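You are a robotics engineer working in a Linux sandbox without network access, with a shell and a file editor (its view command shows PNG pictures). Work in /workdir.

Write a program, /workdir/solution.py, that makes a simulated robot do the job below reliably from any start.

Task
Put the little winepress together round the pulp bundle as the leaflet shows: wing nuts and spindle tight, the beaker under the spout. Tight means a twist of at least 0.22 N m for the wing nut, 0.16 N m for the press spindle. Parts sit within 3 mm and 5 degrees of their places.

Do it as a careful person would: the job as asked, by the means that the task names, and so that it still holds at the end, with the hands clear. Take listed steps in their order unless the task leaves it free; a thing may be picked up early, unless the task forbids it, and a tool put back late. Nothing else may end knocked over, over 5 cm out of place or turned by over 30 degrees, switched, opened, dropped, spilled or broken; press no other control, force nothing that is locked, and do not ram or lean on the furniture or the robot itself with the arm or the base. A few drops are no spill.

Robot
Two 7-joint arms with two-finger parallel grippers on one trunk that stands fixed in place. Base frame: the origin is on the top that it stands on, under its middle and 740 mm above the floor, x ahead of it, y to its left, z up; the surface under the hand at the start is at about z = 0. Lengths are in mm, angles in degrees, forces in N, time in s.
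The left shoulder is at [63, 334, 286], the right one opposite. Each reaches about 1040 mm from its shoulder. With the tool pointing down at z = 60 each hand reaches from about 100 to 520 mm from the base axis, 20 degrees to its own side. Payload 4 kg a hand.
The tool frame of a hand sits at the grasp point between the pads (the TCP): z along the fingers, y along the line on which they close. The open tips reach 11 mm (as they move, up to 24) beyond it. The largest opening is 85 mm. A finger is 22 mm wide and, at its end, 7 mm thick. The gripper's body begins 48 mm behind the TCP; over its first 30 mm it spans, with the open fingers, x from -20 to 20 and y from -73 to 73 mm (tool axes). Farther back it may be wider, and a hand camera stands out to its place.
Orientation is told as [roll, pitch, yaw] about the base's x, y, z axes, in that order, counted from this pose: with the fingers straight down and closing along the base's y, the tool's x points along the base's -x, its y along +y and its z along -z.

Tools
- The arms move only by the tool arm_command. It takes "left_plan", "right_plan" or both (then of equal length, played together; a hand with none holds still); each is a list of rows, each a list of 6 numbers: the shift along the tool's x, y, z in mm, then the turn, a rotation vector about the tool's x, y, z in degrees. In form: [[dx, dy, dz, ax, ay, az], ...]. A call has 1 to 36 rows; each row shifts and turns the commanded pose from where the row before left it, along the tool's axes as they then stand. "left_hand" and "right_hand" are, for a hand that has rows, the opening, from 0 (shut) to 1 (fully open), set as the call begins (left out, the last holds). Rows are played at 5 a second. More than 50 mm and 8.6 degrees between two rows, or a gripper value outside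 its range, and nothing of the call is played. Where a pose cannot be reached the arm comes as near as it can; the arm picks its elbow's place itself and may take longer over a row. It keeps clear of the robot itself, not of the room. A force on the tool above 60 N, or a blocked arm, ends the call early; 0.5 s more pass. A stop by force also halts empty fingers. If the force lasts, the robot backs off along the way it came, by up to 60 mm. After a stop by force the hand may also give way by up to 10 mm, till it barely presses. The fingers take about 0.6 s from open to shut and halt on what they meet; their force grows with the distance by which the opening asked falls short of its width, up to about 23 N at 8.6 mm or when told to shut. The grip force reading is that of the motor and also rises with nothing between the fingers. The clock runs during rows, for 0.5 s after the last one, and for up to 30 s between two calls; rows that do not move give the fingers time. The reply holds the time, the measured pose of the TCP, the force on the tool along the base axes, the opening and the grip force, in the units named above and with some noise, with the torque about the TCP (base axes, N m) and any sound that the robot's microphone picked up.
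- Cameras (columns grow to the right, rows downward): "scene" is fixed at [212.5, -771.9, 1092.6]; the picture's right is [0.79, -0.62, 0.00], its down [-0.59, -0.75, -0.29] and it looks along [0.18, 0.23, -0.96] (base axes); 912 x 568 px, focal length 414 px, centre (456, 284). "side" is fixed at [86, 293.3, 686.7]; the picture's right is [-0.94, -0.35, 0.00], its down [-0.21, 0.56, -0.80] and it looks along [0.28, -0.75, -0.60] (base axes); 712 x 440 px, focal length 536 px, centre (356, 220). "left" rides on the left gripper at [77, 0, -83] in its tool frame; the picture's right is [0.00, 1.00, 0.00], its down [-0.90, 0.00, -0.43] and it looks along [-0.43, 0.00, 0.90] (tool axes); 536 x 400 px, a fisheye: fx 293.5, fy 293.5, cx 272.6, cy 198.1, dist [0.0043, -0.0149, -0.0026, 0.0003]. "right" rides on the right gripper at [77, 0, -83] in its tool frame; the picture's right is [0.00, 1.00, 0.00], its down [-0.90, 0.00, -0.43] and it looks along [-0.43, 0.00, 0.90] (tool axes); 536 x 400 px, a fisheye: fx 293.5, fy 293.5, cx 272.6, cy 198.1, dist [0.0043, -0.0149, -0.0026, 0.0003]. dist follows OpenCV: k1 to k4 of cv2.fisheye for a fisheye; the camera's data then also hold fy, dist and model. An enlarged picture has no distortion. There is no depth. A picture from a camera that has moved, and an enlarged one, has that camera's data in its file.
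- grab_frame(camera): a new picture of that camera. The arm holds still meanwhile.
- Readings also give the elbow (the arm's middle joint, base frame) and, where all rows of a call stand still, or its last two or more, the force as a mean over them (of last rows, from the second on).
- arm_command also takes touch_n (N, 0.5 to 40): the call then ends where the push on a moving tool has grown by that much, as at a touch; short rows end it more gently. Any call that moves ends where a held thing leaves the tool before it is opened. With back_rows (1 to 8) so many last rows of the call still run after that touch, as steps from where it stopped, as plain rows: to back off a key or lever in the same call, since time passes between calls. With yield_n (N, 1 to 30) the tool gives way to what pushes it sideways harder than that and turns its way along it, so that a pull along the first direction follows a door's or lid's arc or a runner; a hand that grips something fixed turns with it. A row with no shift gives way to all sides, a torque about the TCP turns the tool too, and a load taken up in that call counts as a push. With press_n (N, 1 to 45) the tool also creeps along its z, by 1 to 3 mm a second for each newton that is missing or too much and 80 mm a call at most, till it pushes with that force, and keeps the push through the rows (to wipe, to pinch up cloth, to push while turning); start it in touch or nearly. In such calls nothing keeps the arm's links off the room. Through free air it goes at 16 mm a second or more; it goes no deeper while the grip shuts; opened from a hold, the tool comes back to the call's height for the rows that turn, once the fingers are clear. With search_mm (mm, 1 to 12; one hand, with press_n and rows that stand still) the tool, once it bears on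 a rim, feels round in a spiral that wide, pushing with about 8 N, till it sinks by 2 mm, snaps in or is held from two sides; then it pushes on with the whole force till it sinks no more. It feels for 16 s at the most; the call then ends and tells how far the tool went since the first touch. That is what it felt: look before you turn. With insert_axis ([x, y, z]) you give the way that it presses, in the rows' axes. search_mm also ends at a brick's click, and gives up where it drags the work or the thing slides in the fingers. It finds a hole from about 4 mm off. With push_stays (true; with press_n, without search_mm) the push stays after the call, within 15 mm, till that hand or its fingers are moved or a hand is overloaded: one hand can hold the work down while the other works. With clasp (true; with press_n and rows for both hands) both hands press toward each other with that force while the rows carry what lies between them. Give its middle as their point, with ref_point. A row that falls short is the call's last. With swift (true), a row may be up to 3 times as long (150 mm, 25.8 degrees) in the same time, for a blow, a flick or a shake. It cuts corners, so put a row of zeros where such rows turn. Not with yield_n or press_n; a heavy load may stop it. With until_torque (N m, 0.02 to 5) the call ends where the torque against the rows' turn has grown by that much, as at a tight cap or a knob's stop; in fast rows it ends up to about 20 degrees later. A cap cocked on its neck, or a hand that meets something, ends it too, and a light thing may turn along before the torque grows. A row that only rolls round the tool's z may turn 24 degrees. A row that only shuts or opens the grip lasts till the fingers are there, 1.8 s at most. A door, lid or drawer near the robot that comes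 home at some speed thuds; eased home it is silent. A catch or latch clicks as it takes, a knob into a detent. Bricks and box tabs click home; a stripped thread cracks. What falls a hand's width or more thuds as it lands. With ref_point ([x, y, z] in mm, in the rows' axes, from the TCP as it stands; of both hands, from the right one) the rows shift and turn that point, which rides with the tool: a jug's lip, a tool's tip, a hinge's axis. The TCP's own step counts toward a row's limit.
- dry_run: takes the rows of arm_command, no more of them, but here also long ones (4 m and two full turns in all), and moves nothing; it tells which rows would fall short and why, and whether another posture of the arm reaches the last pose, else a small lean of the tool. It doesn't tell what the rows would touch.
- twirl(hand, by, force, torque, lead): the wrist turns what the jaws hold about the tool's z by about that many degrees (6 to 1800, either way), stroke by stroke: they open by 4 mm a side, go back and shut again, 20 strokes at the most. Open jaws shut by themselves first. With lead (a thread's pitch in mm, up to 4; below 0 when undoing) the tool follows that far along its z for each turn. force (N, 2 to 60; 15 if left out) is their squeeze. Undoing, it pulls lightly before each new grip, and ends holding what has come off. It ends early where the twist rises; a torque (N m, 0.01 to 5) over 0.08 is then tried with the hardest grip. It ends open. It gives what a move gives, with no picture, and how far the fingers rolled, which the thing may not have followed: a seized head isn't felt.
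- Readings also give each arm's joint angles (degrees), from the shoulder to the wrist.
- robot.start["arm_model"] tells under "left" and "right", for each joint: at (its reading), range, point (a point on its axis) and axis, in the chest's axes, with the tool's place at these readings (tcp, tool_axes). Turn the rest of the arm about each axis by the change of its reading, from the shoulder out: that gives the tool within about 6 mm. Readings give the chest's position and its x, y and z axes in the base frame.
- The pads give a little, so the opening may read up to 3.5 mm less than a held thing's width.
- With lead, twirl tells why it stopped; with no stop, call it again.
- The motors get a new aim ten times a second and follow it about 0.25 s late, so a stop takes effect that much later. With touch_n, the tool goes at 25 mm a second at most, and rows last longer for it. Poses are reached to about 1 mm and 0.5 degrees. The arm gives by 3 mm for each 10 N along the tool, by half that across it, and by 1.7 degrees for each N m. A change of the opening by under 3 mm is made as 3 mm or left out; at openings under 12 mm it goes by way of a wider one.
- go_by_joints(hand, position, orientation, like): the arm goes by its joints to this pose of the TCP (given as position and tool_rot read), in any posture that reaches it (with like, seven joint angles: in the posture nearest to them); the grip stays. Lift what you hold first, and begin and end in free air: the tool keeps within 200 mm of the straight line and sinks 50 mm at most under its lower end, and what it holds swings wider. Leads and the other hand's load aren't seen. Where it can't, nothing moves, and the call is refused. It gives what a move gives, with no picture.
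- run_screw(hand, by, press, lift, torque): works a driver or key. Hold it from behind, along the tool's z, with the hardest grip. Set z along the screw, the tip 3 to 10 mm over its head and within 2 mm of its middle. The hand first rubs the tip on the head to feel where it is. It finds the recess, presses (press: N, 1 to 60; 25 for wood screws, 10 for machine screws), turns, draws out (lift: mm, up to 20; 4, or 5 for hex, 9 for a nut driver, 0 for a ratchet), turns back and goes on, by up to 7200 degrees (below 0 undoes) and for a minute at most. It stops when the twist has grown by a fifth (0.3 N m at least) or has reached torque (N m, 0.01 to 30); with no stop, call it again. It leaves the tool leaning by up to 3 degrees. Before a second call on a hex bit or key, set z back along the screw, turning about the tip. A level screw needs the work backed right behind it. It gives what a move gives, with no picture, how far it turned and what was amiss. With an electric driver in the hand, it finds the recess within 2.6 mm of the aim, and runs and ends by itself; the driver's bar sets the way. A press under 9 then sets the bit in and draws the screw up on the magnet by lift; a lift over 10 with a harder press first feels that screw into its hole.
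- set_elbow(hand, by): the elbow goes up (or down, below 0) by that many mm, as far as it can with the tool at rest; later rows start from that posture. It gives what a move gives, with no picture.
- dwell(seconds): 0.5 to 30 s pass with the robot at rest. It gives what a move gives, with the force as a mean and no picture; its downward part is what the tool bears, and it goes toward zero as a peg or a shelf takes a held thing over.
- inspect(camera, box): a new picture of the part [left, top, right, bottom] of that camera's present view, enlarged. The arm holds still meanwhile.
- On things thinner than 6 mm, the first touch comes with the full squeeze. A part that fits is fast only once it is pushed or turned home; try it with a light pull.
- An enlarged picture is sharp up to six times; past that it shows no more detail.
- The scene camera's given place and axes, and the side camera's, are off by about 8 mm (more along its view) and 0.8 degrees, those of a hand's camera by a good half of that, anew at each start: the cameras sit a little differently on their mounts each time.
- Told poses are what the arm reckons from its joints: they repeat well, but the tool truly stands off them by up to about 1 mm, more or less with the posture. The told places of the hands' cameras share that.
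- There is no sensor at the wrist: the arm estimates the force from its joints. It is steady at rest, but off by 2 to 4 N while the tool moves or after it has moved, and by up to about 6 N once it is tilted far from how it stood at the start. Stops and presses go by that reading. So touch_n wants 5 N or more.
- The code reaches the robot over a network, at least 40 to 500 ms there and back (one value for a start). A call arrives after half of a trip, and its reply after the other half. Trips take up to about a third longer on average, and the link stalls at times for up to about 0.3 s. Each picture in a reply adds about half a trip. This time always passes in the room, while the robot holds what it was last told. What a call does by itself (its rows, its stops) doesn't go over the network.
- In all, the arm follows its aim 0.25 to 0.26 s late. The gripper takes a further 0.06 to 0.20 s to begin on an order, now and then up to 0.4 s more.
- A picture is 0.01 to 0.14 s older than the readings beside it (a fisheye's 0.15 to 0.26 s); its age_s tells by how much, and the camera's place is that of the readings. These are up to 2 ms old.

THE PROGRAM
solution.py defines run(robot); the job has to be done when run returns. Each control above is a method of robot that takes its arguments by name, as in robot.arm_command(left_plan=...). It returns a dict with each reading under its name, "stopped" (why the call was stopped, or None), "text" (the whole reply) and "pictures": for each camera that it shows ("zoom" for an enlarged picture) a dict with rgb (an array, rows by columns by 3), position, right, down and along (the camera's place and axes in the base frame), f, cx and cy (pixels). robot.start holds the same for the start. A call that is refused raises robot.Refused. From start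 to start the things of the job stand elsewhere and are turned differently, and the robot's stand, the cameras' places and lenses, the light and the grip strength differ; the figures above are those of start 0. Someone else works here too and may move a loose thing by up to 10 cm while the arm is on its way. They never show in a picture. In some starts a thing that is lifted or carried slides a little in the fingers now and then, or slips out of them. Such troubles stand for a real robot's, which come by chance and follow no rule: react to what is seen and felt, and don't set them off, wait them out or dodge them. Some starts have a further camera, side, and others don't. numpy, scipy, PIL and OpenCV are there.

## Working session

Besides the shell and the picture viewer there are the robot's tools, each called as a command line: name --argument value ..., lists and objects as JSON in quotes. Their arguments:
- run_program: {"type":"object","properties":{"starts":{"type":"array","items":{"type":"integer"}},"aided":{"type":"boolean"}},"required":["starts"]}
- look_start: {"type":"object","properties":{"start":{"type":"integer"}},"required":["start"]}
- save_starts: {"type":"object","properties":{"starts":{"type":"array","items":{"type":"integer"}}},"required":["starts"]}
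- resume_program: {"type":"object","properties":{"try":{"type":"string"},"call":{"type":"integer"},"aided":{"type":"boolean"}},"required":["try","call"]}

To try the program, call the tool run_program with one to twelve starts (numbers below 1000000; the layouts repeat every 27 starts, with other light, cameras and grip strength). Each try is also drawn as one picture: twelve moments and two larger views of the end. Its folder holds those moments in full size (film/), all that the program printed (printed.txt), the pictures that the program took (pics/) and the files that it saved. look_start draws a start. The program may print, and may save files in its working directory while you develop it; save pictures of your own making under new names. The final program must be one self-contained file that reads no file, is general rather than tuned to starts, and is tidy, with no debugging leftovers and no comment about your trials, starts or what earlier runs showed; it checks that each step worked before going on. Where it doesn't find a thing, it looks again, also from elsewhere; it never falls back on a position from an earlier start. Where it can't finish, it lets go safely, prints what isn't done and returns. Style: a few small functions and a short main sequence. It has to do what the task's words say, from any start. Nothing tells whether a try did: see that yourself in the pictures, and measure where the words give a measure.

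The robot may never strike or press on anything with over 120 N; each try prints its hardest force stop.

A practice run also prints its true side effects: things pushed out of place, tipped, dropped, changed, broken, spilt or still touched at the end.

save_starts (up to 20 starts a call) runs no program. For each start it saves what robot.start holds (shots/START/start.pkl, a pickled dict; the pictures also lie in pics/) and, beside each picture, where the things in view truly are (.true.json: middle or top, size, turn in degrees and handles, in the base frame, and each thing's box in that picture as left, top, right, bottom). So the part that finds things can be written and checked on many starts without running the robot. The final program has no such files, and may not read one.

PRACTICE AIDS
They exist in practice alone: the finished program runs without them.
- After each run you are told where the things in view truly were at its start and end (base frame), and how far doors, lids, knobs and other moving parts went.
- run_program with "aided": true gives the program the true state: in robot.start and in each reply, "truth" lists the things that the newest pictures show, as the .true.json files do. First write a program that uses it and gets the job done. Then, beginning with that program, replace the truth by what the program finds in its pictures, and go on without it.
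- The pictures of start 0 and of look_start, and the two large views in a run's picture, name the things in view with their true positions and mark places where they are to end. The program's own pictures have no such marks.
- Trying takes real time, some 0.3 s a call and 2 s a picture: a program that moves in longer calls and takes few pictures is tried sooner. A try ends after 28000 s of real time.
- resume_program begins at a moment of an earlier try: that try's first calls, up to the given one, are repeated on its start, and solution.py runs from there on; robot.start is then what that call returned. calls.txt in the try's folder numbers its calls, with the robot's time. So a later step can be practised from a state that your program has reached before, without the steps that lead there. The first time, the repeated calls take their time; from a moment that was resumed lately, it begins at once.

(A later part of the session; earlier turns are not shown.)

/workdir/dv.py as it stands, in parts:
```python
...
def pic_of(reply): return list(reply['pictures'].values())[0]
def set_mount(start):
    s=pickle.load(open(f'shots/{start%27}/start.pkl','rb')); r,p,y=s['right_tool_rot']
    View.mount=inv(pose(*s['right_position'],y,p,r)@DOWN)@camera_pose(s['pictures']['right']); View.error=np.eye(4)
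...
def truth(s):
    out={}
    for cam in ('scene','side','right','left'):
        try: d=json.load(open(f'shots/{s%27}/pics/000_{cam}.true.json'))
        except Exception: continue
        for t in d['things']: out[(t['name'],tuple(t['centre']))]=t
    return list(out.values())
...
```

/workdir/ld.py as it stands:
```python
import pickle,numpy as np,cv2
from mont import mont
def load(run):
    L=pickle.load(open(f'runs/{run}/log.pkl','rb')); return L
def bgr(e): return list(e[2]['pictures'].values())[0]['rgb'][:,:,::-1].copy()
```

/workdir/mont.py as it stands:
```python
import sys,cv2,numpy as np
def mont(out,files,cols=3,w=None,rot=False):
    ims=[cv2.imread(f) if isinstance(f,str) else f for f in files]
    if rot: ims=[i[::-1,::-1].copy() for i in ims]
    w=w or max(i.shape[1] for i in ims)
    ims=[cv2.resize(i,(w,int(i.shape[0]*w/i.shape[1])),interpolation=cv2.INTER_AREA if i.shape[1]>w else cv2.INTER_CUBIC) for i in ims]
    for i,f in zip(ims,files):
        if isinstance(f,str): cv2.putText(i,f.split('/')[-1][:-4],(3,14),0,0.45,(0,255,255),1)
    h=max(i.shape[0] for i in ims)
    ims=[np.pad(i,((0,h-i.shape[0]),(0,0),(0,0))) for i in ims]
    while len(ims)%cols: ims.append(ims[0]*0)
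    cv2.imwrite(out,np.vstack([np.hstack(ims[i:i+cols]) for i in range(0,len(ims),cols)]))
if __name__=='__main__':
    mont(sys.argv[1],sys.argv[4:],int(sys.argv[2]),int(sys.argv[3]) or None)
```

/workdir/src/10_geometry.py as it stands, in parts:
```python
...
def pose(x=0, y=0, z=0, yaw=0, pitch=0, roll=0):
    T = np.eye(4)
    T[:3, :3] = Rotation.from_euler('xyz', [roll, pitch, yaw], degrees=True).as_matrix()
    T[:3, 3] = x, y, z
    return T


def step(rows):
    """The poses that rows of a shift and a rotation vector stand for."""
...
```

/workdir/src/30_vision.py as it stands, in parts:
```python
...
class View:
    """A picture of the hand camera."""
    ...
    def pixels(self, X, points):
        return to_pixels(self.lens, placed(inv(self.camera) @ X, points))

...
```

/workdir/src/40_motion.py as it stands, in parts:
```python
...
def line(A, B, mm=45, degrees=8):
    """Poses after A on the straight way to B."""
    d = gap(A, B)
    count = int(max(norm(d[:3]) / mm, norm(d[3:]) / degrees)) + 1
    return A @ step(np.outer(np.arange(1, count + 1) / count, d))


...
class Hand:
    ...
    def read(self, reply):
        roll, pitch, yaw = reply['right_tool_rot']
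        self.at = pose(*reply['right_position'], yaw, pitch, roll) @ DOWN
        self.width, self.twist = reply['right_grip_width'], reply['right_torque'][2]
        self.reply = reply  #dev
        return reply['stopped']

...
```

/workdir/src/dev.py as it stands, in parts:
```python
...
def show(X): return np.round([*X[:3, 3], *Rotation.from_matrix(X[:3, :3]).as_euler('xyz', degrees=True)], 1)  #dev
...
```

```bash
cd /workdir; cat src/30_vision.py src/40_motion.py src/dev.py
```

```text
# ---------------------------------------------------------------- pictures

def camera_pose(picture):
    T = np.eye(4)
    T[:3] = np.column_stack([picture[key] for key in ('right', 'down', 'along', 'position')])
    return T


def to_pixels(lens, points):
    """Where points given in the camera's axes show in its picture."""
    xy, depth = points[..., :2], points[..., 2:]
    if lens.get('model') == 'fisheye':
        r = np.hypot(xy[..., :1], xy[..., 1:]) + 1e-9
        angle = np.minimum(np.arctan2(r, depth), 1.3)
        xy = xy / r * angle * np.polyval([*lens['dist'][::-1], 1], angle ** 2)
    else:
        xy = xy / np.maximum(depth, 1)
    return xy * (lens['f'], lens.get('fy', lens['f'])) + (lens['cx'], lens['cy'])


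def sample(image, pixels):
    flat = pixels.reshape(-1, pixels.shape[-2], 2).astype(np.float32)
    values = cv2.remap(image, flat, None, cv2.INTER_LINEAR, borderMode=cv2.BORDER_REPLICATE)
    return values.reshape(pixels.shape[:-1] + image.shape[2:])


def blurred(image, sigma):
    return cv2.GaussianBlur(image, (0, 0), sigma)


def edge_field(image):
    """For each pixel the doubled direction across its edge: a vector of length 1 on a clear one."""
    gx, gy = (cv2.Sobel(blurred(image, 0.7), -1, *d) for d in ((1, 0), (0, 1)))
    energy = (gx ** 2 + gy ** 2).sum(2)
    scale = cv2.dilate(energy, np.ones((3, 3))) + 0.02 + 4 * np.median(energy)
    return np.dstack([(gx ** 2 - gy ** 2).sum(2), (2 * gx * gy).sum(2)]) / scale[..., None]


def doubled(normals):
    x, y = normals.T
    return np.column_stack([x * x - y * y, 2 * x * y])


class View:
    """A picture of the hand camera."""

    mount = np.eye(4)  # the camera on the tool, as told
    error = np.eye(4)  # how it truly stands off that

    def __init__(self, picture, width):
        self.lens, self.told = picture, camera_pose(picture)
        self.tool = self.told @ inv(View.mount)
        self.gripper = gripper(round(width))
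        self.image = np.log(picture['rgb'].astype(np.float32) + 25)
        self.field = edge_field(self.image)

    @property
    def camera(self):
        return self.told @ View.error

    def pixels(self, X, points):
        return to_pixels(self.lens, placed(inv(self.camera) @ X, points))

    def shows(self, points, things=()):
        """Which points are in the picture, and hidden neither by the gripper nor by things."""
        uv, eye = self.pixels(np.eye(4), points), self.camera[:3, 3]
        free = ((uv > 4) & (uv < np.array(self.image.shape[1::-1]) - 5)).all(1)
        for shape, X, grown in [(self.gripper, self.tool, 1)] + [(*thing, -0.4) for thing in things]:
            free[free] = ~shape.hides(placed(inv(X), points[free]), placed(inv(X), eye[None])[0], grown)
        return free

    def edges(self, shape, X, others):
        """The edge points of a shape at X that show, and the normals of the edges in the picture."""
        points, ways = shape.outline((inv(X) @ self.camera)[:3, 3])
        shown = self.shows(placed(X, points), [(shape, X), *others])
        points, ways = points[shown], ways[shown]
        along = self.pixels(X, points + 0.1 * ways) - self.pixels(X, points)
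        return points, along[:, ::-1] * (1, -1) / (norm(along, axis=1, keepdims=True) + 1e-9)

    def offsets(self, uv, normals, reach):
        """How far along their normals the nearest edges lie from uv, and how much each is worth."""
        t = np.arange(-reach - 1.5, reach + 1.6, 0.5)
        at = uv[:, None] + t[:, None] * normals[:, None]
        profile = sum(sample(self.image, at + s * normals[:, None, ::-1] * (1, -1)) for s in (-1.5, 0, 1.5)) / 3
        slope = norm(profile[:, 4:] - profile[:, :-4], axis=2)
        left, mid, right, t = slope[:, :-2], slope[:, 1:-1], slope[:, 2:], t[3:-3]
        peaks = np.where((mid >= left) & (mid > right), mid, 0)
        best = np.arange(len(uv)), (np.sqrt(peaks) * np.exp(-(t / reach) ** 2)).argmax(1)
        offset = t[best[1]] + 0.25 * ((left - right) / np.minimum(left - 2 * mid + right, -1e-6))[best].clip(-1, 1)
        return offset, peaks[best] ** 2 / (peaks[best] ** 2 + 0.004) / (1 + (3 * offset / reach) ** 2)


def agreement(views, edges, poses, blur=0.7):
    """How well edge points, carried to each of the poses, lie on like edges of the pictures."""
    total = sum((sample(blurred(view.field, blur), view.pixels(poses, points)) * doubled(normals)).sum((-1, -2))
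                for view, (points, normals) in zip(views, edges) if len(points))
    return total / max(30, sum(len(points) for points, _ in edges)) + np.zeros(poses.shape[:-2])


def refine(shape, views, others, place, d, spread):
    """Gauss-Newton steps that draw the edges of a shape at place(d) onto those in the pictures."""
    for reach in (4, 3, 2, 2):
        matrix, vector = np.diag(spread ** -2.0), -d / spread ** 2
        poses = place(d + np.vstack([np.zeros(6), 0.05 * np.eye(6)]))
        for view in views:
            points, normals = view.edges(shape, poses[0], others)
            if len(points):
                uv = view.pixels(poses, points)
                offset, weight = view.offsets(uv[0], normals, reach)
                slopes = ((uv[1:] - uv[0]) * normals).sum(2) / 0.05
                matrix += slopes * weight @ slopes.T
                vector += slopes * weight @ offset
        d = d + np.linalg.solve(matrix, vector)
    return d


def fit(shape, X, views, spread, others=(), pivot=None):
    """The pose near X where a shape matches the pictures best, and how well it does (0 to 1).

    spread tells how far off X may be, along and about the axes of pivot (or its own).
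    """
    pivot, spread = X if pivot is None else pivot, np.maximum(spread, 0.01)
    random = np.random.default_rng(0)

    def place(d):
        return pivot @ step(d) @ inv(pivot) @ X

    best = np.zeros((1, 6))
    for share in (1, 0.45, 0.2, 0.1):
        edges = [view.edges(shape, place(best[0]), others) for view in views]
        every = sum(len(points) for points, _ in edges) // 200 + 1
        edges = [(points[::every], normals[::every]) for points, normals in edges]
        view, points = max(zip(views, (points for points, _ in edges)), key=lambda pair: len(pair[1]))
        if len(points) < 4:
            return X, 0
        noise = random.normal(size=(1200, 6)) * spread * share
        scatter = view.pixels(place(best[0] + noise[:50]), points).std(0).mean()
        tries = np.vstack([best, np.resize(best, noise.shape) + noise])
        scores = agreement(views, edges, place(tries), np.clip(scatter / 5, 0.8, 5))
        best = tries[np.argsort(-scores * (1 - 0.008 * ((tries / spread) ** 2).sum(1)))[:30]]
    X = place(refine(shape, views, others, place, best[0], spread))
    return X, float(agreement(views, [view.edges(shape, X, others) for view in views], X))


def calibrate(views, fits, press):
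    """Find how the camera truly sits from poses of the press fitted in single views."""
    points = [view.edges(PRESS, X, ())[0] for view, X in zip(views, fits)]
    seen = [view.pixels(X, p) for view, X, p in zip(views, fits, points)]
    spread = np.array([5, 5, 5, 0.6, 0.6, 0.6, 10, 10, 0.3, 0.1, 0.1, 5])

    def misfit(d):
        View.error = step(d[:6])
        errors = [view.pixels(press @ step(d[6:]), p) - uv for view, p, uv in zip(views, points, seen)]
        return np.concatenate([e.ravel() / 8 for e in errors] + [d / spread])

    d = least_squares(misfit, np.zeros(12), diff_step=None, loss='soft_l1').x
    worst = abs(misfit(d)[:-12]).mean() * 8
    return press @ step(d[6:]), worst


# ---------------------------------------------------------------- the arm

SHOULDER = np.array([60, -330, 286])
UPPER_ARM, FOREARM, HAND = 421, 314, 310
MAP_CORNER, MAP_CELL, MAP_SIZE = np.array([-200, -1200]), 2, (900, 600)


def joints(T):
    """The joint angles (7 x ...) at which the arm reaches tool poses T with its elbow up."""
    def turn(a, b, axis):
        return np.arctan2((np.cross(a, b) * axis).sum(-1), (a * b).sum(-1))

    way = T[..., :3, 2]
    wrist = T[..., :3, 3] - HAND * way - SHOULDER
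    span = norm(wrist, axis=-1)
    swing = np.arctan2(wrist[..., 1], wrist[..., 0])
    elbow = np.arccos(np.clip((span ** 2 - UPPER_ARM ** 2 - FOREARM ** 2) / (2 * UPPER_ARM * FOREARM), -1, 1))
    lift = np.arccos(wrist[..., 2] / span) - np.arctan2(FOREARM * np.sin(elbow), UPPER_ARM + FOREARM * np.cos(elbow))
    out = np.sin(lift + elbow)
    forearm = np.stack([out * np.cos(swing), out * np.sin(swing), np.cos(lift + elbow)], -1)
    across = np.stack([-np.sin(swing), np.cos(swing), 0 * swing], -1)
    hinge = np.cross(forearm, way)
    bend = np.arctan2(norm(hinge, axis=-1), (forearm * way).sum(-1))
    return np.degrees([swing, lift, 0 * swing, elbow, turn(across, hinge, -forearm), bend,
                       turn(hinge, -T[..., :3, 1], -way)])


def strain(T):
    """How awkward tool poses are for the arm: infinite out of reach, 0 in easy reach."""
    swing, _, _, elbow, twist, bend, spin = joints(T)
    slack = np.array([(143.5 - elbow) / 10, (elbow - 10) / 25, (113 - bend) / 15, (bend - 12) / 15,
                      (150 - abs(twist)) / 50, (165 - abs(spin)) / 50, (150 - abs(swing)) / 30])
    return np.where(slack.min(0) > 0, (np.clip(1 - slack, 0, 1) ** 2).sum(0), np.inf)


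def line(A, B, mm=45, degrees=8):
    """Poses after A on the straight way to B."""
    d = gap(A, B)
    count = int(max(norm(d[:3]) / mm, norm(d[3:]) / degrees)) + 1
    return A @ step(np.outer(np.arange(1, count + 1) / count, d))


def to_polar(T):
    """A tool pose as radius and bearing from the shoulder, height, lean about x and y, and yaw."""
    offset, axis = T[:3, 3] - SHOULDER, np.cross([0, 0, -1], T[:3, 2])
    lean = axis / (norm(axis) + 1e-9) * (180 - tilt(T))
    yaw = bearing((inv(step([0, 0, 0, *lean])) @ T @ DOWN)[:3, 0])
    return np.array([norm(offset[:2]), bearing(offset), T[2, 3], lean[0], lean[1], yaw])


def from_polar(p):
    r, swing, z, lean_x, lean_y, yaw = np.transpose(p)
    x, y, o = SHOULDER[0] + r * np.cos(np.radians(swing)), SHOULDER[1] + r * np.sin(np.radians(swing)), 0 * r
    return step(np.stack([x, y, z, lean_x, lean_y, o], -1)) @ step(np.stack([o, o, o, o, o, yaw], -1)) @ DOWN


def overhead(p, height, lean):
    """Polar pose p lifted to height, with that share of its lean, and drawn into easy reach."""
    p = np.array([p[0], p[1], max(p[2], height), p[3] * lean, p[4] * lean, p[5]])
    radii = p[0] + np.array(sorted(range(-250, 251, 10), key=abs))
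    elbows = joints(from_polar([[r, *p[1:]] for r in radii]))[3]
    p[0] = radii[np.argmax((elbows > 22) & (elbows < 141) & (radii > 130))]
    return p


def routes(A, B):
    """Ways from A to B: up, round the shoulder and down again."""
    a, b = to_polar(A), to_polar(B)
    for height, lean, wrap in product((0, 160, 230, 290, 350, 400), (1, 0), (0, 360, -360)):
        end = b + [0, 0, 0, 0, 0, wrap]
        if abs(end[5] - a[5]) > 400:
            continue
        corners, path = [a, overhead(a, height, lean), overhead(end, height, lean), end], [A[None]]
        for p, q in zip(corners, corners[1:]):
            fine = from_polar(np.linspace(p, q, 9))
            d = gap(fine[:-1], fine[1:])
            count = int(np.ceil(8 * max(norm(d[:, :3], axis=1).max() / 45, norm(d[:, 3:], axis=1).max() / 8.2) - 0.01))
            path += [from_polar(np.linspace(p, q, count + 1))] * (count > 0)
        yield np.concatenate(path)


class Room:
    """How high things stand on the table, as a map with a close margin and one with a wide one."""

    def __init__(self, things):
        heights = np.zeros(MAP_SIZE, np.float32)
        solids = [placed(X, solid) for shape, X in things for solid in shape.solids]
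        for solid in sorted(solids, key=lambda s: s[:, 2].max()):
            cells = np.round((solid[:, :2] - MAP_CORNER) / MAP_CELL).astype(np.int32)
            cv2.fillConvexPoly(heights, cv2.convexHull(cells), float(solid[:, 2].max()))
        self.close, self.wide = (cv2.dilate(heights, cv2.getStructuringElement(cv2.MORPH_ELLIPSE, (n, n))) + above
                                 for n, above in ((3, 1), (17, 14)))

    def hits(self, T, points, wide=False):
        """Whether the points, carried to each of the poses T, would touch anything."""
        at = placed(T, points)
        cells = np.round((at[..., :2] - MAP_CORNER) / MAP_CELL).astype(int)
        cells = np.clip(cells, 0, np.array(MAP_SIZE[::-1]) - 1)
        return (at[..., 2] < (self.wide if wide else self.close)[cells[..., 1], cells[..., 0]]).any(-1)

    def cost(self, path, points):
        """The length of a path, with more for close passes; infinite if it is barred."""
        if np.isinf(strain(path[2:])).any() or (abs(np.diff(joints(path[2:])[[4, 6]])) > 60).any():
            return np.inf
        fine = (path[:-1, None] @ step(gap(path[:-1], path[1:])[:, None] * [[0], [1 / 3], [2 / 3]])).reshape(-1, 4, 4)
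        clear_of_ends = np.minimum(*(norm(gap(end, fine), axis=1) for end in path[[0, -1]]))
        if self.hits(fine[clear_of_ends > 12], points).any():
            return np.inf
        return len(path) + 3 * self.hits(fine[clear_of_ends > 40], points, wide=True).sum()


class Hand:
    """The right hand: where it is, where it was sent, and its moves."""

    def __init__(self, robot):
        self.robot = robot
        self.read(robot.start)
        self.aim = self.at

    def read(self, reply):
        roll, pitch, yaw = reply['right_tool_rot']
        self.at = pose(*reply['right_position'], yaw, pitch, roll) @ DOWN
        self.width, self.twist = reply['right_grip_width'], reply['right_torque'][2]
        self.reply = reply  #dev
        return reply['stopped']

    def rows(self, path):
        return gap(np.concatenate([[self.aim], path[:-1]]), np.array(path)).tolist()

    def play(self, path, width=None, **options):
        """Run through the poses of path. Returns why the move was stopped, or None."""
        if width is not None:
            options['right_hand'] = width / 85
        for first in range(0, len(path), 36):
            start, part = self.aim, path[first:first + 36]
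            stopped = self.read(self.robot.arm_command(right_plan=self.rows(part), **options))
            self.aim = part[-1]
            trace(self, len(part), options)  #dev
            if stopped and 'measured one' not in stopped:
                fine = np.concatenate([line(A, B, 0.2, 0.2) for A, B in zip([start, *part], part)])
                self.aim = fine[norm(gap(self.at, fine), axis=1).argmin()]
            if 'measured one' in (stopped or '') or norm(gap(self.aim, self.at)) > 4:
                self.aim = self.at
            if stopped:
                return stopped
        return None

    def move(self, goal, mm=45, **options):
        return self.play(line(self.aim, goal, mm), **options)

    def grip(self, width):
        self.play([self.aim], width)
        return self.width

    def can_follow(self, path):
        every = len(path) // 36 + 1
        reply = self.robot.dry_run(right_plan=self.rows(path[::-1][::every][::-1]))
        if 'fall short' in reply['text']: log('  dry run:', reply['text'][:300])  #dev
        return 'fall short' not in reply['text']

    def go_by_joints(self, goal):
        """Go to goal, in free air, and end with the elbow up."""
        turn = Rotation.from_matrix((goal @ DOWN)[:3, :3]).as_euler('xyz', degrees=True)
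        stopped = self.read(self.robot.go_by_joints(
            hand='right', position=goal[:3, 3].tolist(), orientation=turn.tolist(), like=joints(goal).tolist()))
        self.aim = self.at if stopped else goal
        trace(self, 0, 'joints')  #dev
import pickle, time, os  #dev
np.set_printoptions(precision=1, suppress=True, linewidth=220)  #dev
_LOG = [None]; _KEEP = []  #dev
def log(*a):  #dev
    if _LOG[0] is None: _LOG[0] = open('log.txt', 'w')  #dev
    print(*a, file=_LOG[0], flush=True)  #dev
def show(X): return np.round([*X[:3, 3], *Rotation.from_matrix(X[:3, :3]).as_euler('xyz', degrees=True)], 1)  #dev
def trace(h, n, o):  #dev
    l = h.reply; extra = [x for x in l['text'].split('\n') if not x.startswith(('time', 'left_', 'right_', 'chest', 'right joints', 'left joints'))]  #dev
    log('   t', l['time'], n, o or '', show(h.at @ DOWN), 'err', gap(h.aim, h.at), 'F', l['right_force'], 'Tz', l['right_torque'][2], 'w', l['right_grip_width'], 'J', [round(j) for j in l['right_joint angles']], ' | '.join(extra)[:160])  #dev
```

```bash
cd /workdir; cat dv.py tv.py
```

```text
import glob,json
exec(''.join(open(f).read() for f in sorted(glob.glob('src/[1-4]*.py')))+open('src/dev.py').read())
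from mont import mont
def pic_of(reply): return list(reply['pictures'].values())[0]
def set_mount(start):
    s=pickle.load(open(f'shots/{start%27}/start.pkl','rb')); r,p,y=s['right_tool_rot']
    View.mount=inv(pose(*s['right_position'],y,p,r)@DOWN)@camera_pose(s['pictures']['right']); View.error=np.eye(4)
def draw(view,items,others=(),txt='',scale=1):
    im=cv2.resize(view.lens['rgb'][:,:,::-1].copy(),None,fx=scale,fy=scale,interpolation=cv2.INTER_CUBIC)
    for shape,X in items:
        for u in view.pixels(X,view.edges(shape,X,others)[0]):
            cv2.circle(im,tuple(int(round(((c+.5)*scale-.5)*16)) for c in u),10,(0,255,0),-1,cv2.LINE_AA,4)
    cv2.putText(im,txt,(3,18),0,0.55,(0,255,255),2)
    return im
def truth(s):
    out={}
    for cam in ('scene','side','right','left'):
        try: d=json.load(open(f'shots/{s%27}/pics/000_{cam}.true.json'))
        except Exception: continue
        for t in d['things']: out[(t['name'],tuple(t['centre']))]=t
    return list(out.values())
def runview(f,width=85):
    d=json.load(open(f[:-4]+'.json')); d['rgb']=cv2.imread(f)[:,:,::-1]; return View(d,width)
exec(open('dv.py').read())
from ld import load
L=load('005_start0'); set_mount(0); print(show(View.mount))
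V=lambda i: View(pic_of(L[i][2]),85)
X0=pose(440,-504,0,-85)
vs=[V(i) for i in range(16) if L[i][0]=='base']; fits=[]; print([i for i in range(16) if L[i][0]=='base'])
for v in vs:
    t=time.time(); X,q=fit(PRESS,X0,[v],(5,5,4,.6,.6,2)); fits.append(X); print(show(X),round(q,2),round(time.time()-t,2))
t=time.time(); P,e=calibrate(vs,fits,X0); print(show(P),e,gap(np.eye(4),View.error).round(2).tolist(),time.time()-t)
ims=[draw(vs[1],[(PRESS,P)])]
T=(3,3,.5,.3,.3,3)
for name,sh,X,ids,sp in [('fol',FOLLOWER,pose(249,-846),[19],(4,4,.5,.3,.3,0)),('hoop',HOOP,pose(443,-130),[33],(4,4,.5,.3,.3,0)),('bundle',BUNDLE,pose(168,-688,3),[26],(4,4,3,3,3,0)),('beam',BEAM,pose(558,-820,0,12),[24],T),
   ('nut',NUT,pose(256,-500,9.4,-55,0,90),[30],(3,.5,3,2,8,3)),('spin',SPINDLE,pose(450,-727,4.5,-85,0,85),[16,17,18],(3,1,3,3,8,3)),('stave',STAVE,pose(243,-217,5,-98),[31],T)]:
    ws=[V(i) for i in ids]; X,q=fit(sh,X,ws,sp); print(name,show(X),round(q,2)); ims.append(draw(ws[-1],[(sh,X)],txt=name))
mont('my/m1.png',ims,3,536)
```

```bash
cd /workdir; time python3 tv.py
```

```text
[ 76.5   0.2 -83.7 -25.5   0.   89.9]
[0, 1, 3, 4, 6, 7, 8, 10, 12, 14]
[ 434.8 -507.    -1.4   -0.2    0.2  -87.3] 0.62 0.14
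[ 433.8 -509.    -1.4   -0.2    0.   -87.3] 0.62 0.12
[ 436.  -510.6   -1.7   -0.1   -0.1  -87.3] 0.62 0.11
[ 438.3 -510.1   -1.5    0.1   -0.1  -87.3] 0.65 0.13
[ 438.6 -508.1   -1.8    0.2   -0.1  -87.3] 0.62 0.11
[ 437.3 -506.4   -1.7    0.1    0.1  -87.4] 0.63 0.12
[ 439.3 -508.9   -0.7    0.2   -0.1  -87.4] 0.63 0.11
[ 436.5 -510.3   -1.8    0.2   -0.1  -87.2] 0.61 0.12
[ 434.3 -510.3   -0.9   -0.1   -0.1  -87.3] 0.63 0.13
[ 434.8 -508.8   -1.7   -0.1    0.1  -87.4] 0.62 0.11
[ 436.5 -508.4    0.7    0.     0.   -87.1] 0.20868435040060818 [-0.74, 1.64, -1.55, -0.13, -0.08, -0.27] 0.12676310539245605
fol [ 246.7 -849.2    0.6   -0.    -0.2    0. ] 0.65
hoop [ 440.5 -134.1    0.5    0.     0.1    0. ] 0.64
bundle [ 166.1 -690.6    9.2    0.8   -5.3   -0. ] 0.31
beam [ 556.1 -823.1   -0.3   -0.3   -0.1   10.9] 0.69
nut [ 254.9 -501.7    9.3   92.2   -0.1  -58.1] 0.47
spin [ 452.3 -730.4    4.1   80.9    0.7  -82.7] 0.29
stave [ 242.4 -217.9    5.    -0.2   -0.   -97.7] 0.44
real	0m4.436s
user	0m3.851s
sys	0m0.487s
```

View /workdir/my/m1.png

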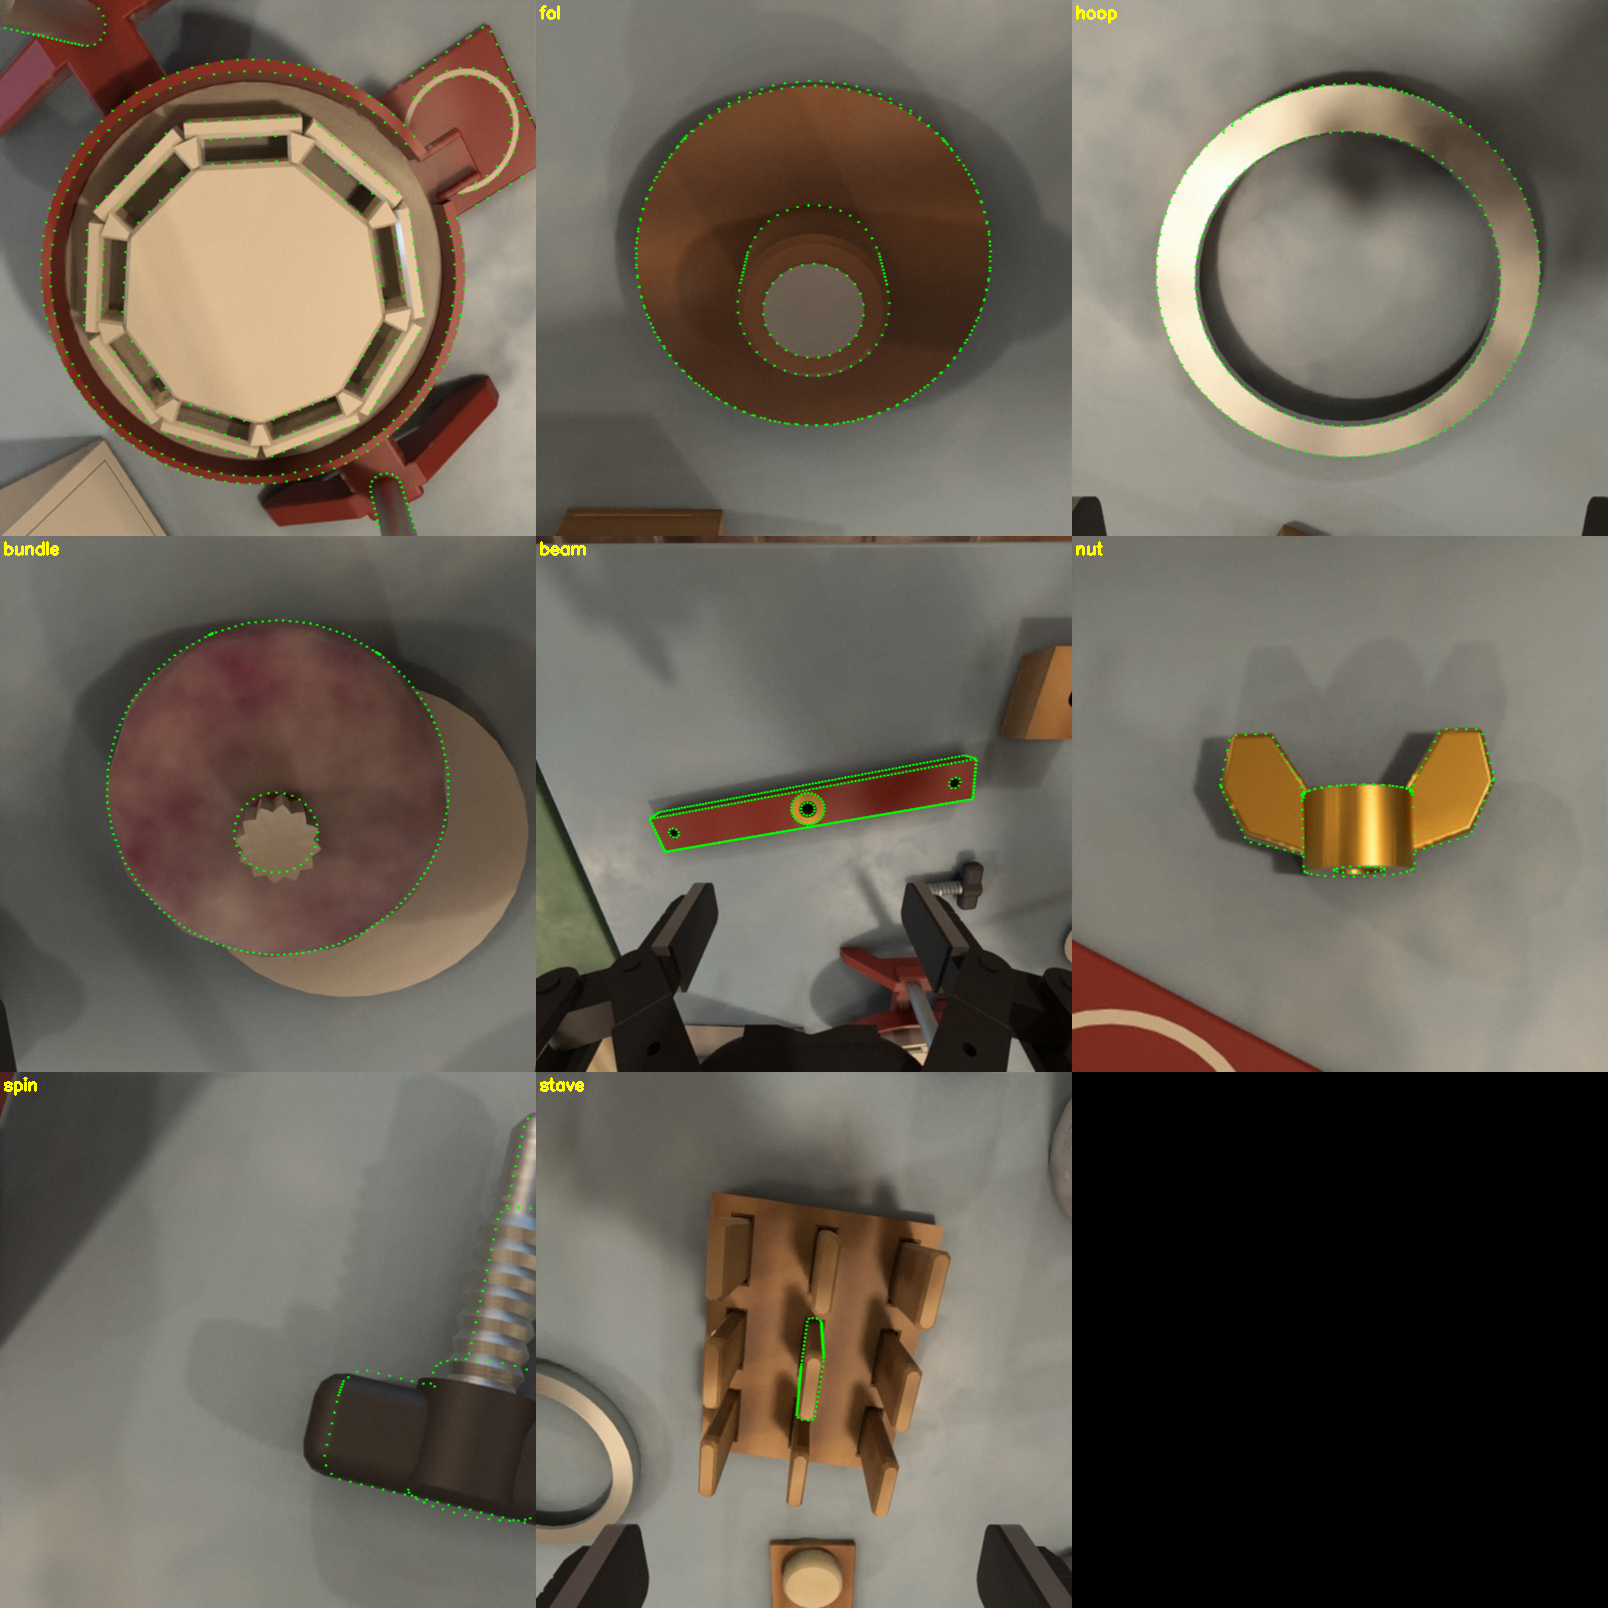

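```bash
cd /workdir; cat > ts.py <<'E'
exec(open('dv.py').read())
from ld import load
L=load('005_start0'); set_mount(0); View.error=step([-0.74, 1.64, -1.55, -0.13, -0.08, -0.27])
V=lambda i: View(pic_of(L[i][2]),85)
def ortho(v,X,xs,zs,y=0,s=6):
    gx,gz=np.meshgrid(np.arange(xs[0],xs[1],1/s),np.arange(zs[1],zs[0],-1/s))
    uv=v.pixels(X,np.stack([gx,0*gx+y,gz],-1).reshape(-1,3)).reshape(*gx.shape,2).astype(np.float32)
    im=cv2.remap(v.lens['rgb'][:,:,::-1].copy(),uv,None,cv2.INTER_CUBIC)
    for x in range(xs[0],xs[1],10):
        cv2.line(im,((x-xs[0])*s,0),((x-xs[0])*s,im.shape[0]),(0,255,0),1); cv2.putText(im,str(x),((x-xs[0])*s+2,12),0,.4,(0,255,255))
    for z in range(zs[0],zs[1],10):
        cv2.line(im,(0,(zs[1]-z)*s),(im.shape[1],(zs[1]-z)*s),(0,255,0),1); cv2.putText(im,str(z),(2,(zs[1]-z)*s-2),0,.4,(0,255,255))
    return im
X=pose(452.3,-729,5.5,-84,0,85)
ims=[ortho(V(i),X,(-40,40),(-10,90)) for i in (16,17,18)]
for i in (16,17,18): print(show(V(i).camera))
mont('my/m1.png',ims,3,480)
E
python3 ts.py
```

```text
[ 330.  -738.5  237.   154.2    0.2  120.3]
[ 434.2 -765.5  236.   154.3    0.3 -149.9]
[ 362.  -711.2  266.2  179.6    0.3  -69.6]
```

View /workdir/my/m1.png

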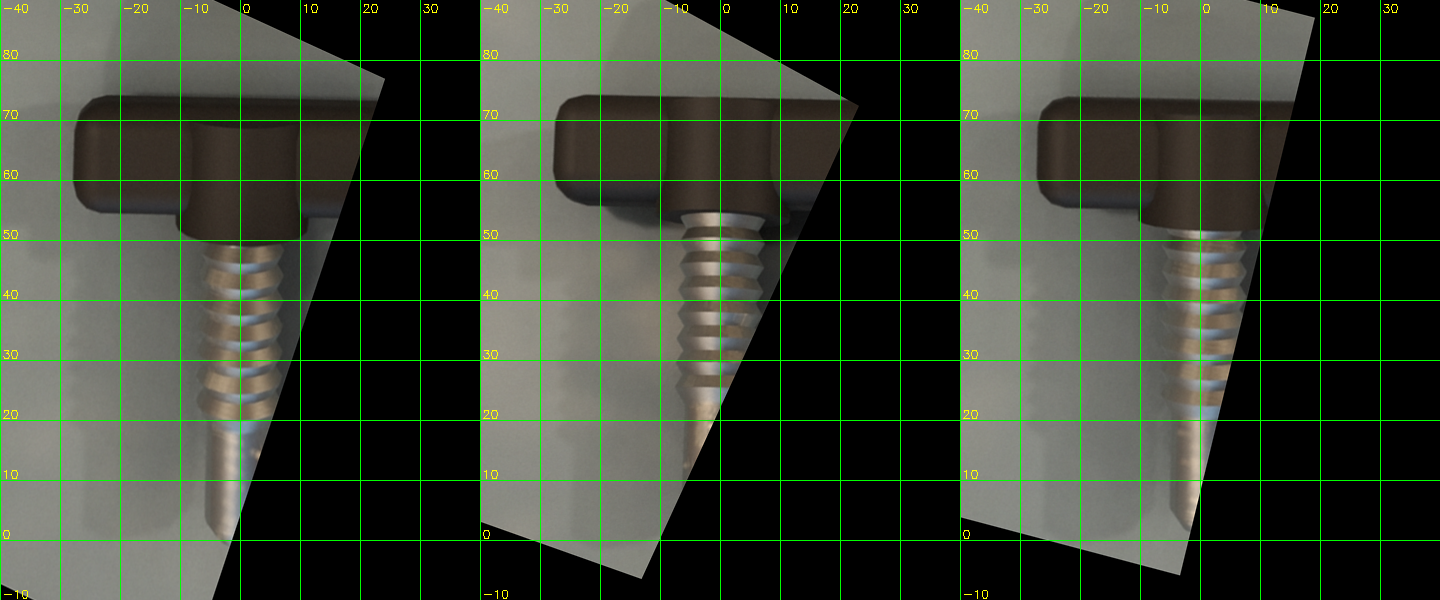

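```bash
cd /workdir; cat > tt.py <<'E'
exec(open('dv.py').read())
from collections import defaultdict
D=defaultdict(list)
for s in range(27):
    seen=set()
    for t in truth(s):
        D[t['name']].append((s,t))
for n,l in D.items():
    c=np.array([t['centre'] for s,t in l]); 
    print(n,len(l),'size',l[0][1].get('size'),'x',c[:,0].min(),c[:,0].max(),'y',c[:,1].min(),c[:,1].max(),'z',sorted(set(np.round(c[:,2]).astype(int).tolist())),'tilt',sorted(set(round(t.get('tilt',0)) for s,t in l)))
E
python3 tt.py | cut -c1-260; ls runs/006_start3/pics | head -20
```

```text
winepress base 27 size [278.0, 242.0, 202.0] x 225.0 412.0 y -526.0 -86.0 z [101] tilt [0]
oak stave 243 size [34.0, 9.0, 94.0] x 89.0 320.0 y -301.0 248.0 z [52] tilt [0]
tied pulp bundle 27 size [101.0, 101.0, 55.0] x 24.0 345.0 y -772.0 -313.0 z [28, 31, 32, 33, 34] tilt [0, 4, 6]
steel hoop 27 size [143.0, 143.0, 19.0] x 364.0 457.0 y -256.0 239.0 z [10] tilt [0]
wooden follower 27 size [106.0, 106.0, 44.0] x 14.0 586.0 y -929.0 -510.0 z [22] tilt [0]
crossbeam 27 size [282.0, 34.0, 18.0] x 388.0 652.0 y -840.0 -299.0 z [9] tilt [0]
juice beaker 27 size [50.0, 48.0, 38.0] x 68.0 551.0 y -871.0 -234.0 z [19] tilt [0]
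wing nut 27 size [46.0, 19.0, 23.0] x 96.0 579.0 y -929.0 -64.0 z [10] tilt [90]
000_left.json
000_left.png
000_right.json
000_right.png
000_scene.json
000_scene.png
000_side.json
000_side.png
011_right.json
011_right.png
015_right.json
015_right.png
019_right.json
019_right.png
022_right.json
022_right.png
026_right.json
026_right.png
030_right.json
030_right.png
```

```bash
cd /workdir; python3 mont.py my/m1.png 3 536 runs/006_start3/pics/00[1-6]*right.png runs/006_start19/pics/00[1-6]*right.png 2>&1 | tail -1; ls runs/006_start19/pics
```

```text
AttributeError: 'NoneType' object has no attribute 'shape'
000_left.json
000_left.png
000_right.json
000_right.png
000_scene.json
000_scene.png
000_side.json
000_side.png
012_right.json
012_right.png
015_right.json
015_right.png
019_right.json
019_right.png
023_right.json
023_right.png
026_right.json
026_right.png
030_right.json
030_right.png
```

```bash
cd /workdir; python3 mont.py my/m1.png 3 536 runs/006_start3/pics/0[1-6]*right.png runs/006_start19/pics/0[1-6]*right.png 2>&1 | tail -1
```

```text
(no output)
```

View /workdir/my/m1.png

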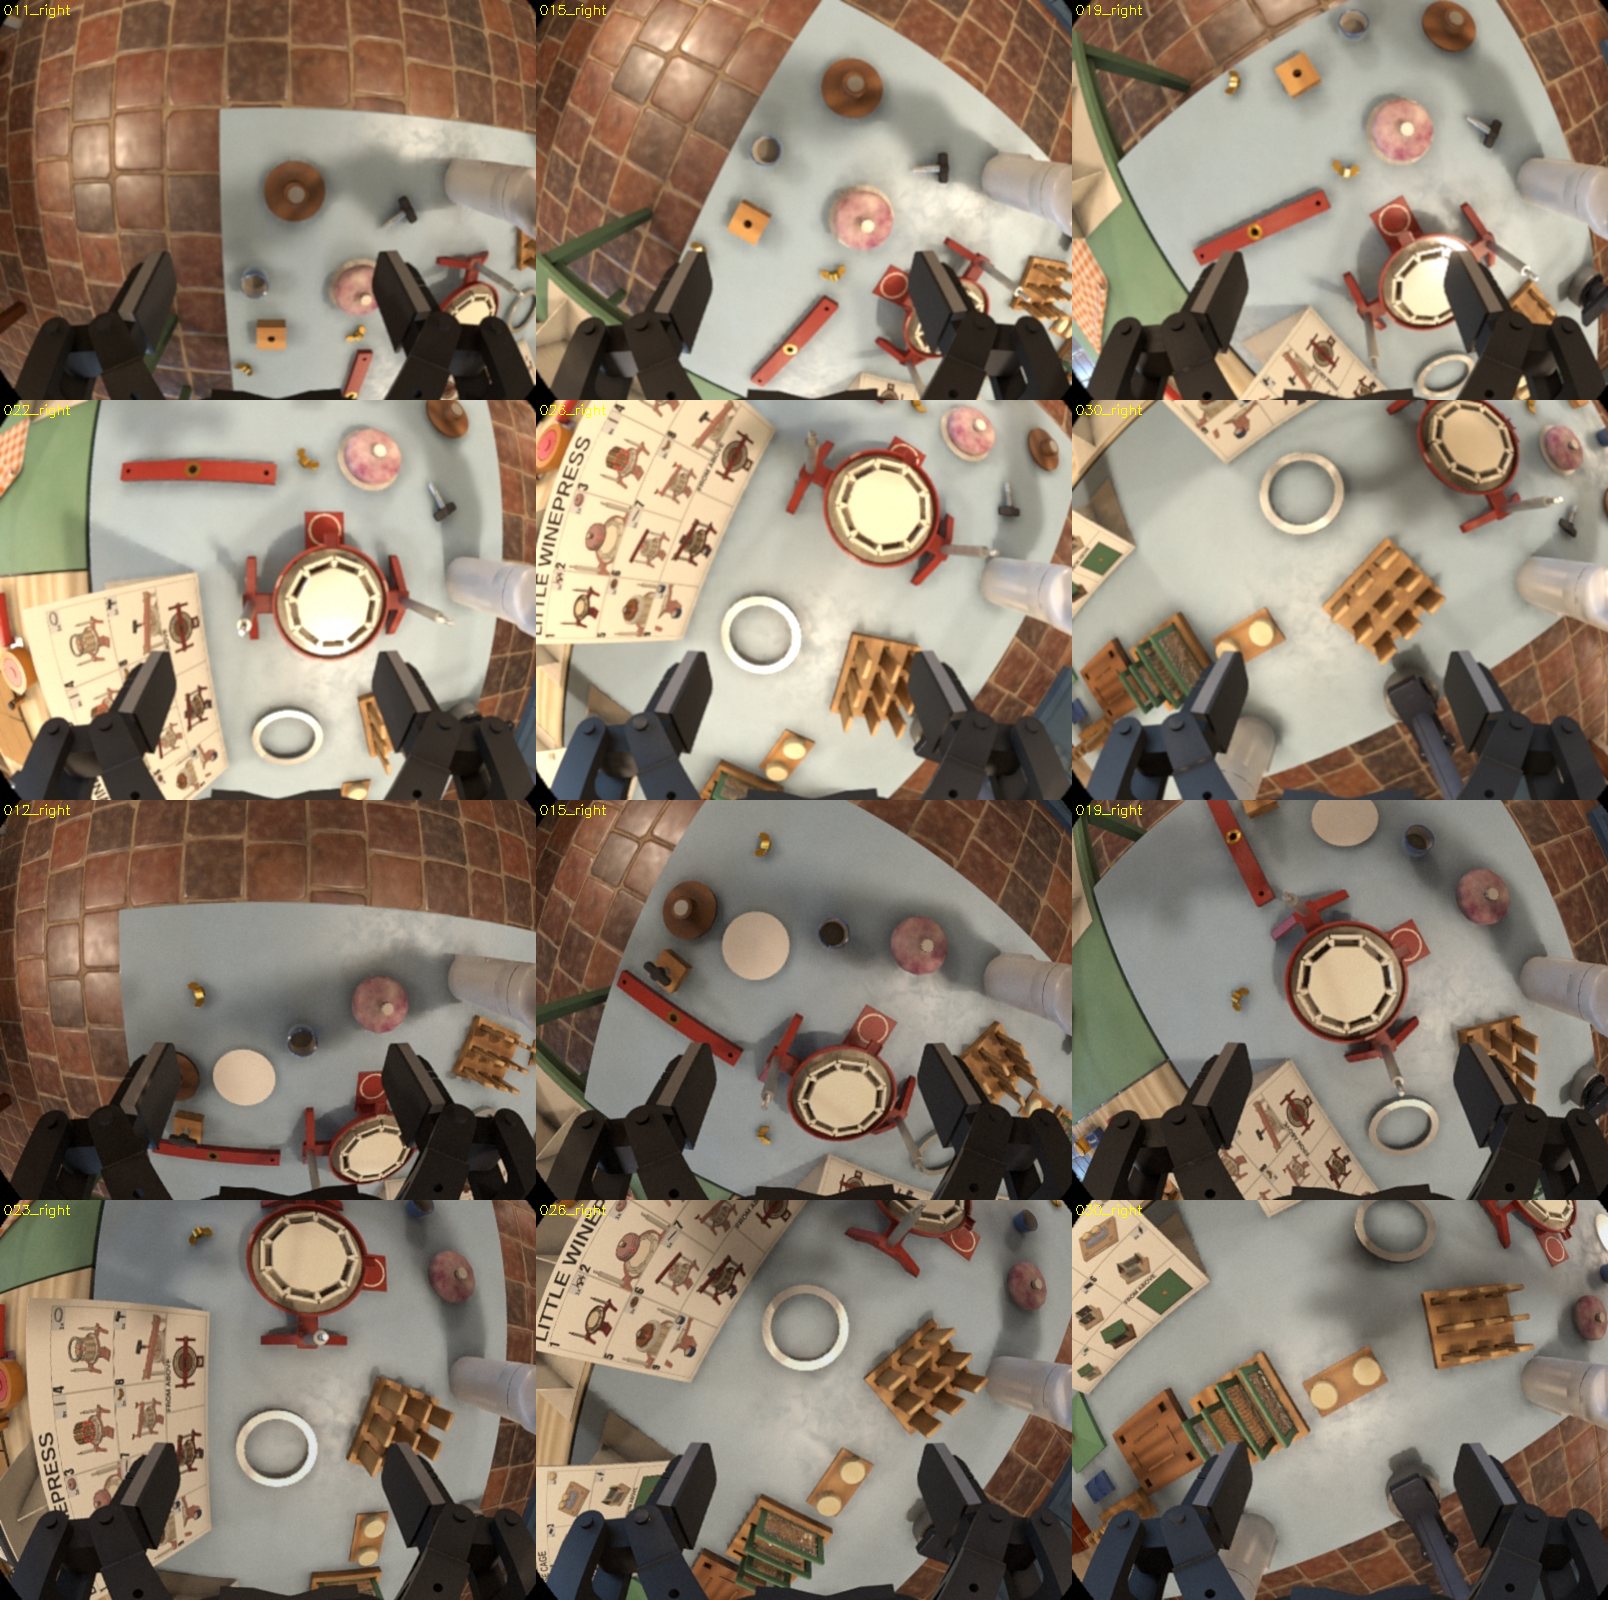

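```bash
cd /workdir; python3 - <<'E'
import cv2
from mont import mont
ims=[]
for f,(x0,y0,x1,y1) in [('runs/006_start19/pics/023_right.png',(0,60,268,400)),('runs/006_start19/pics/026_right.png',(0,0,268,340))]:
    im=cv2.resize(cv2.imread(f)[y0:y1,x0:x1],None,fx=3,fy=3,interpolation=cv2.INTER_CUBIC)
    for x in range(0,268,20): cv2.putText(im,str(x+x0),(x*3,10),0,.35,(0,255,0)); cv2.line(im,(x*3+1,0),(x*3+1,20),(0,255,0))
    for y in range(0,340,20): cv2.putText(im,str(y+y0),(770,y*3),0,.35,(0,255,0)); cv2.line(im,(780,y*3+1),(804,y*3+1),(0,255,0))
    ims.append(im)
import numpy as np
cv2.imwrite('my/m1.png',np.hstack(ims))
E
```

```text
(no output)
```

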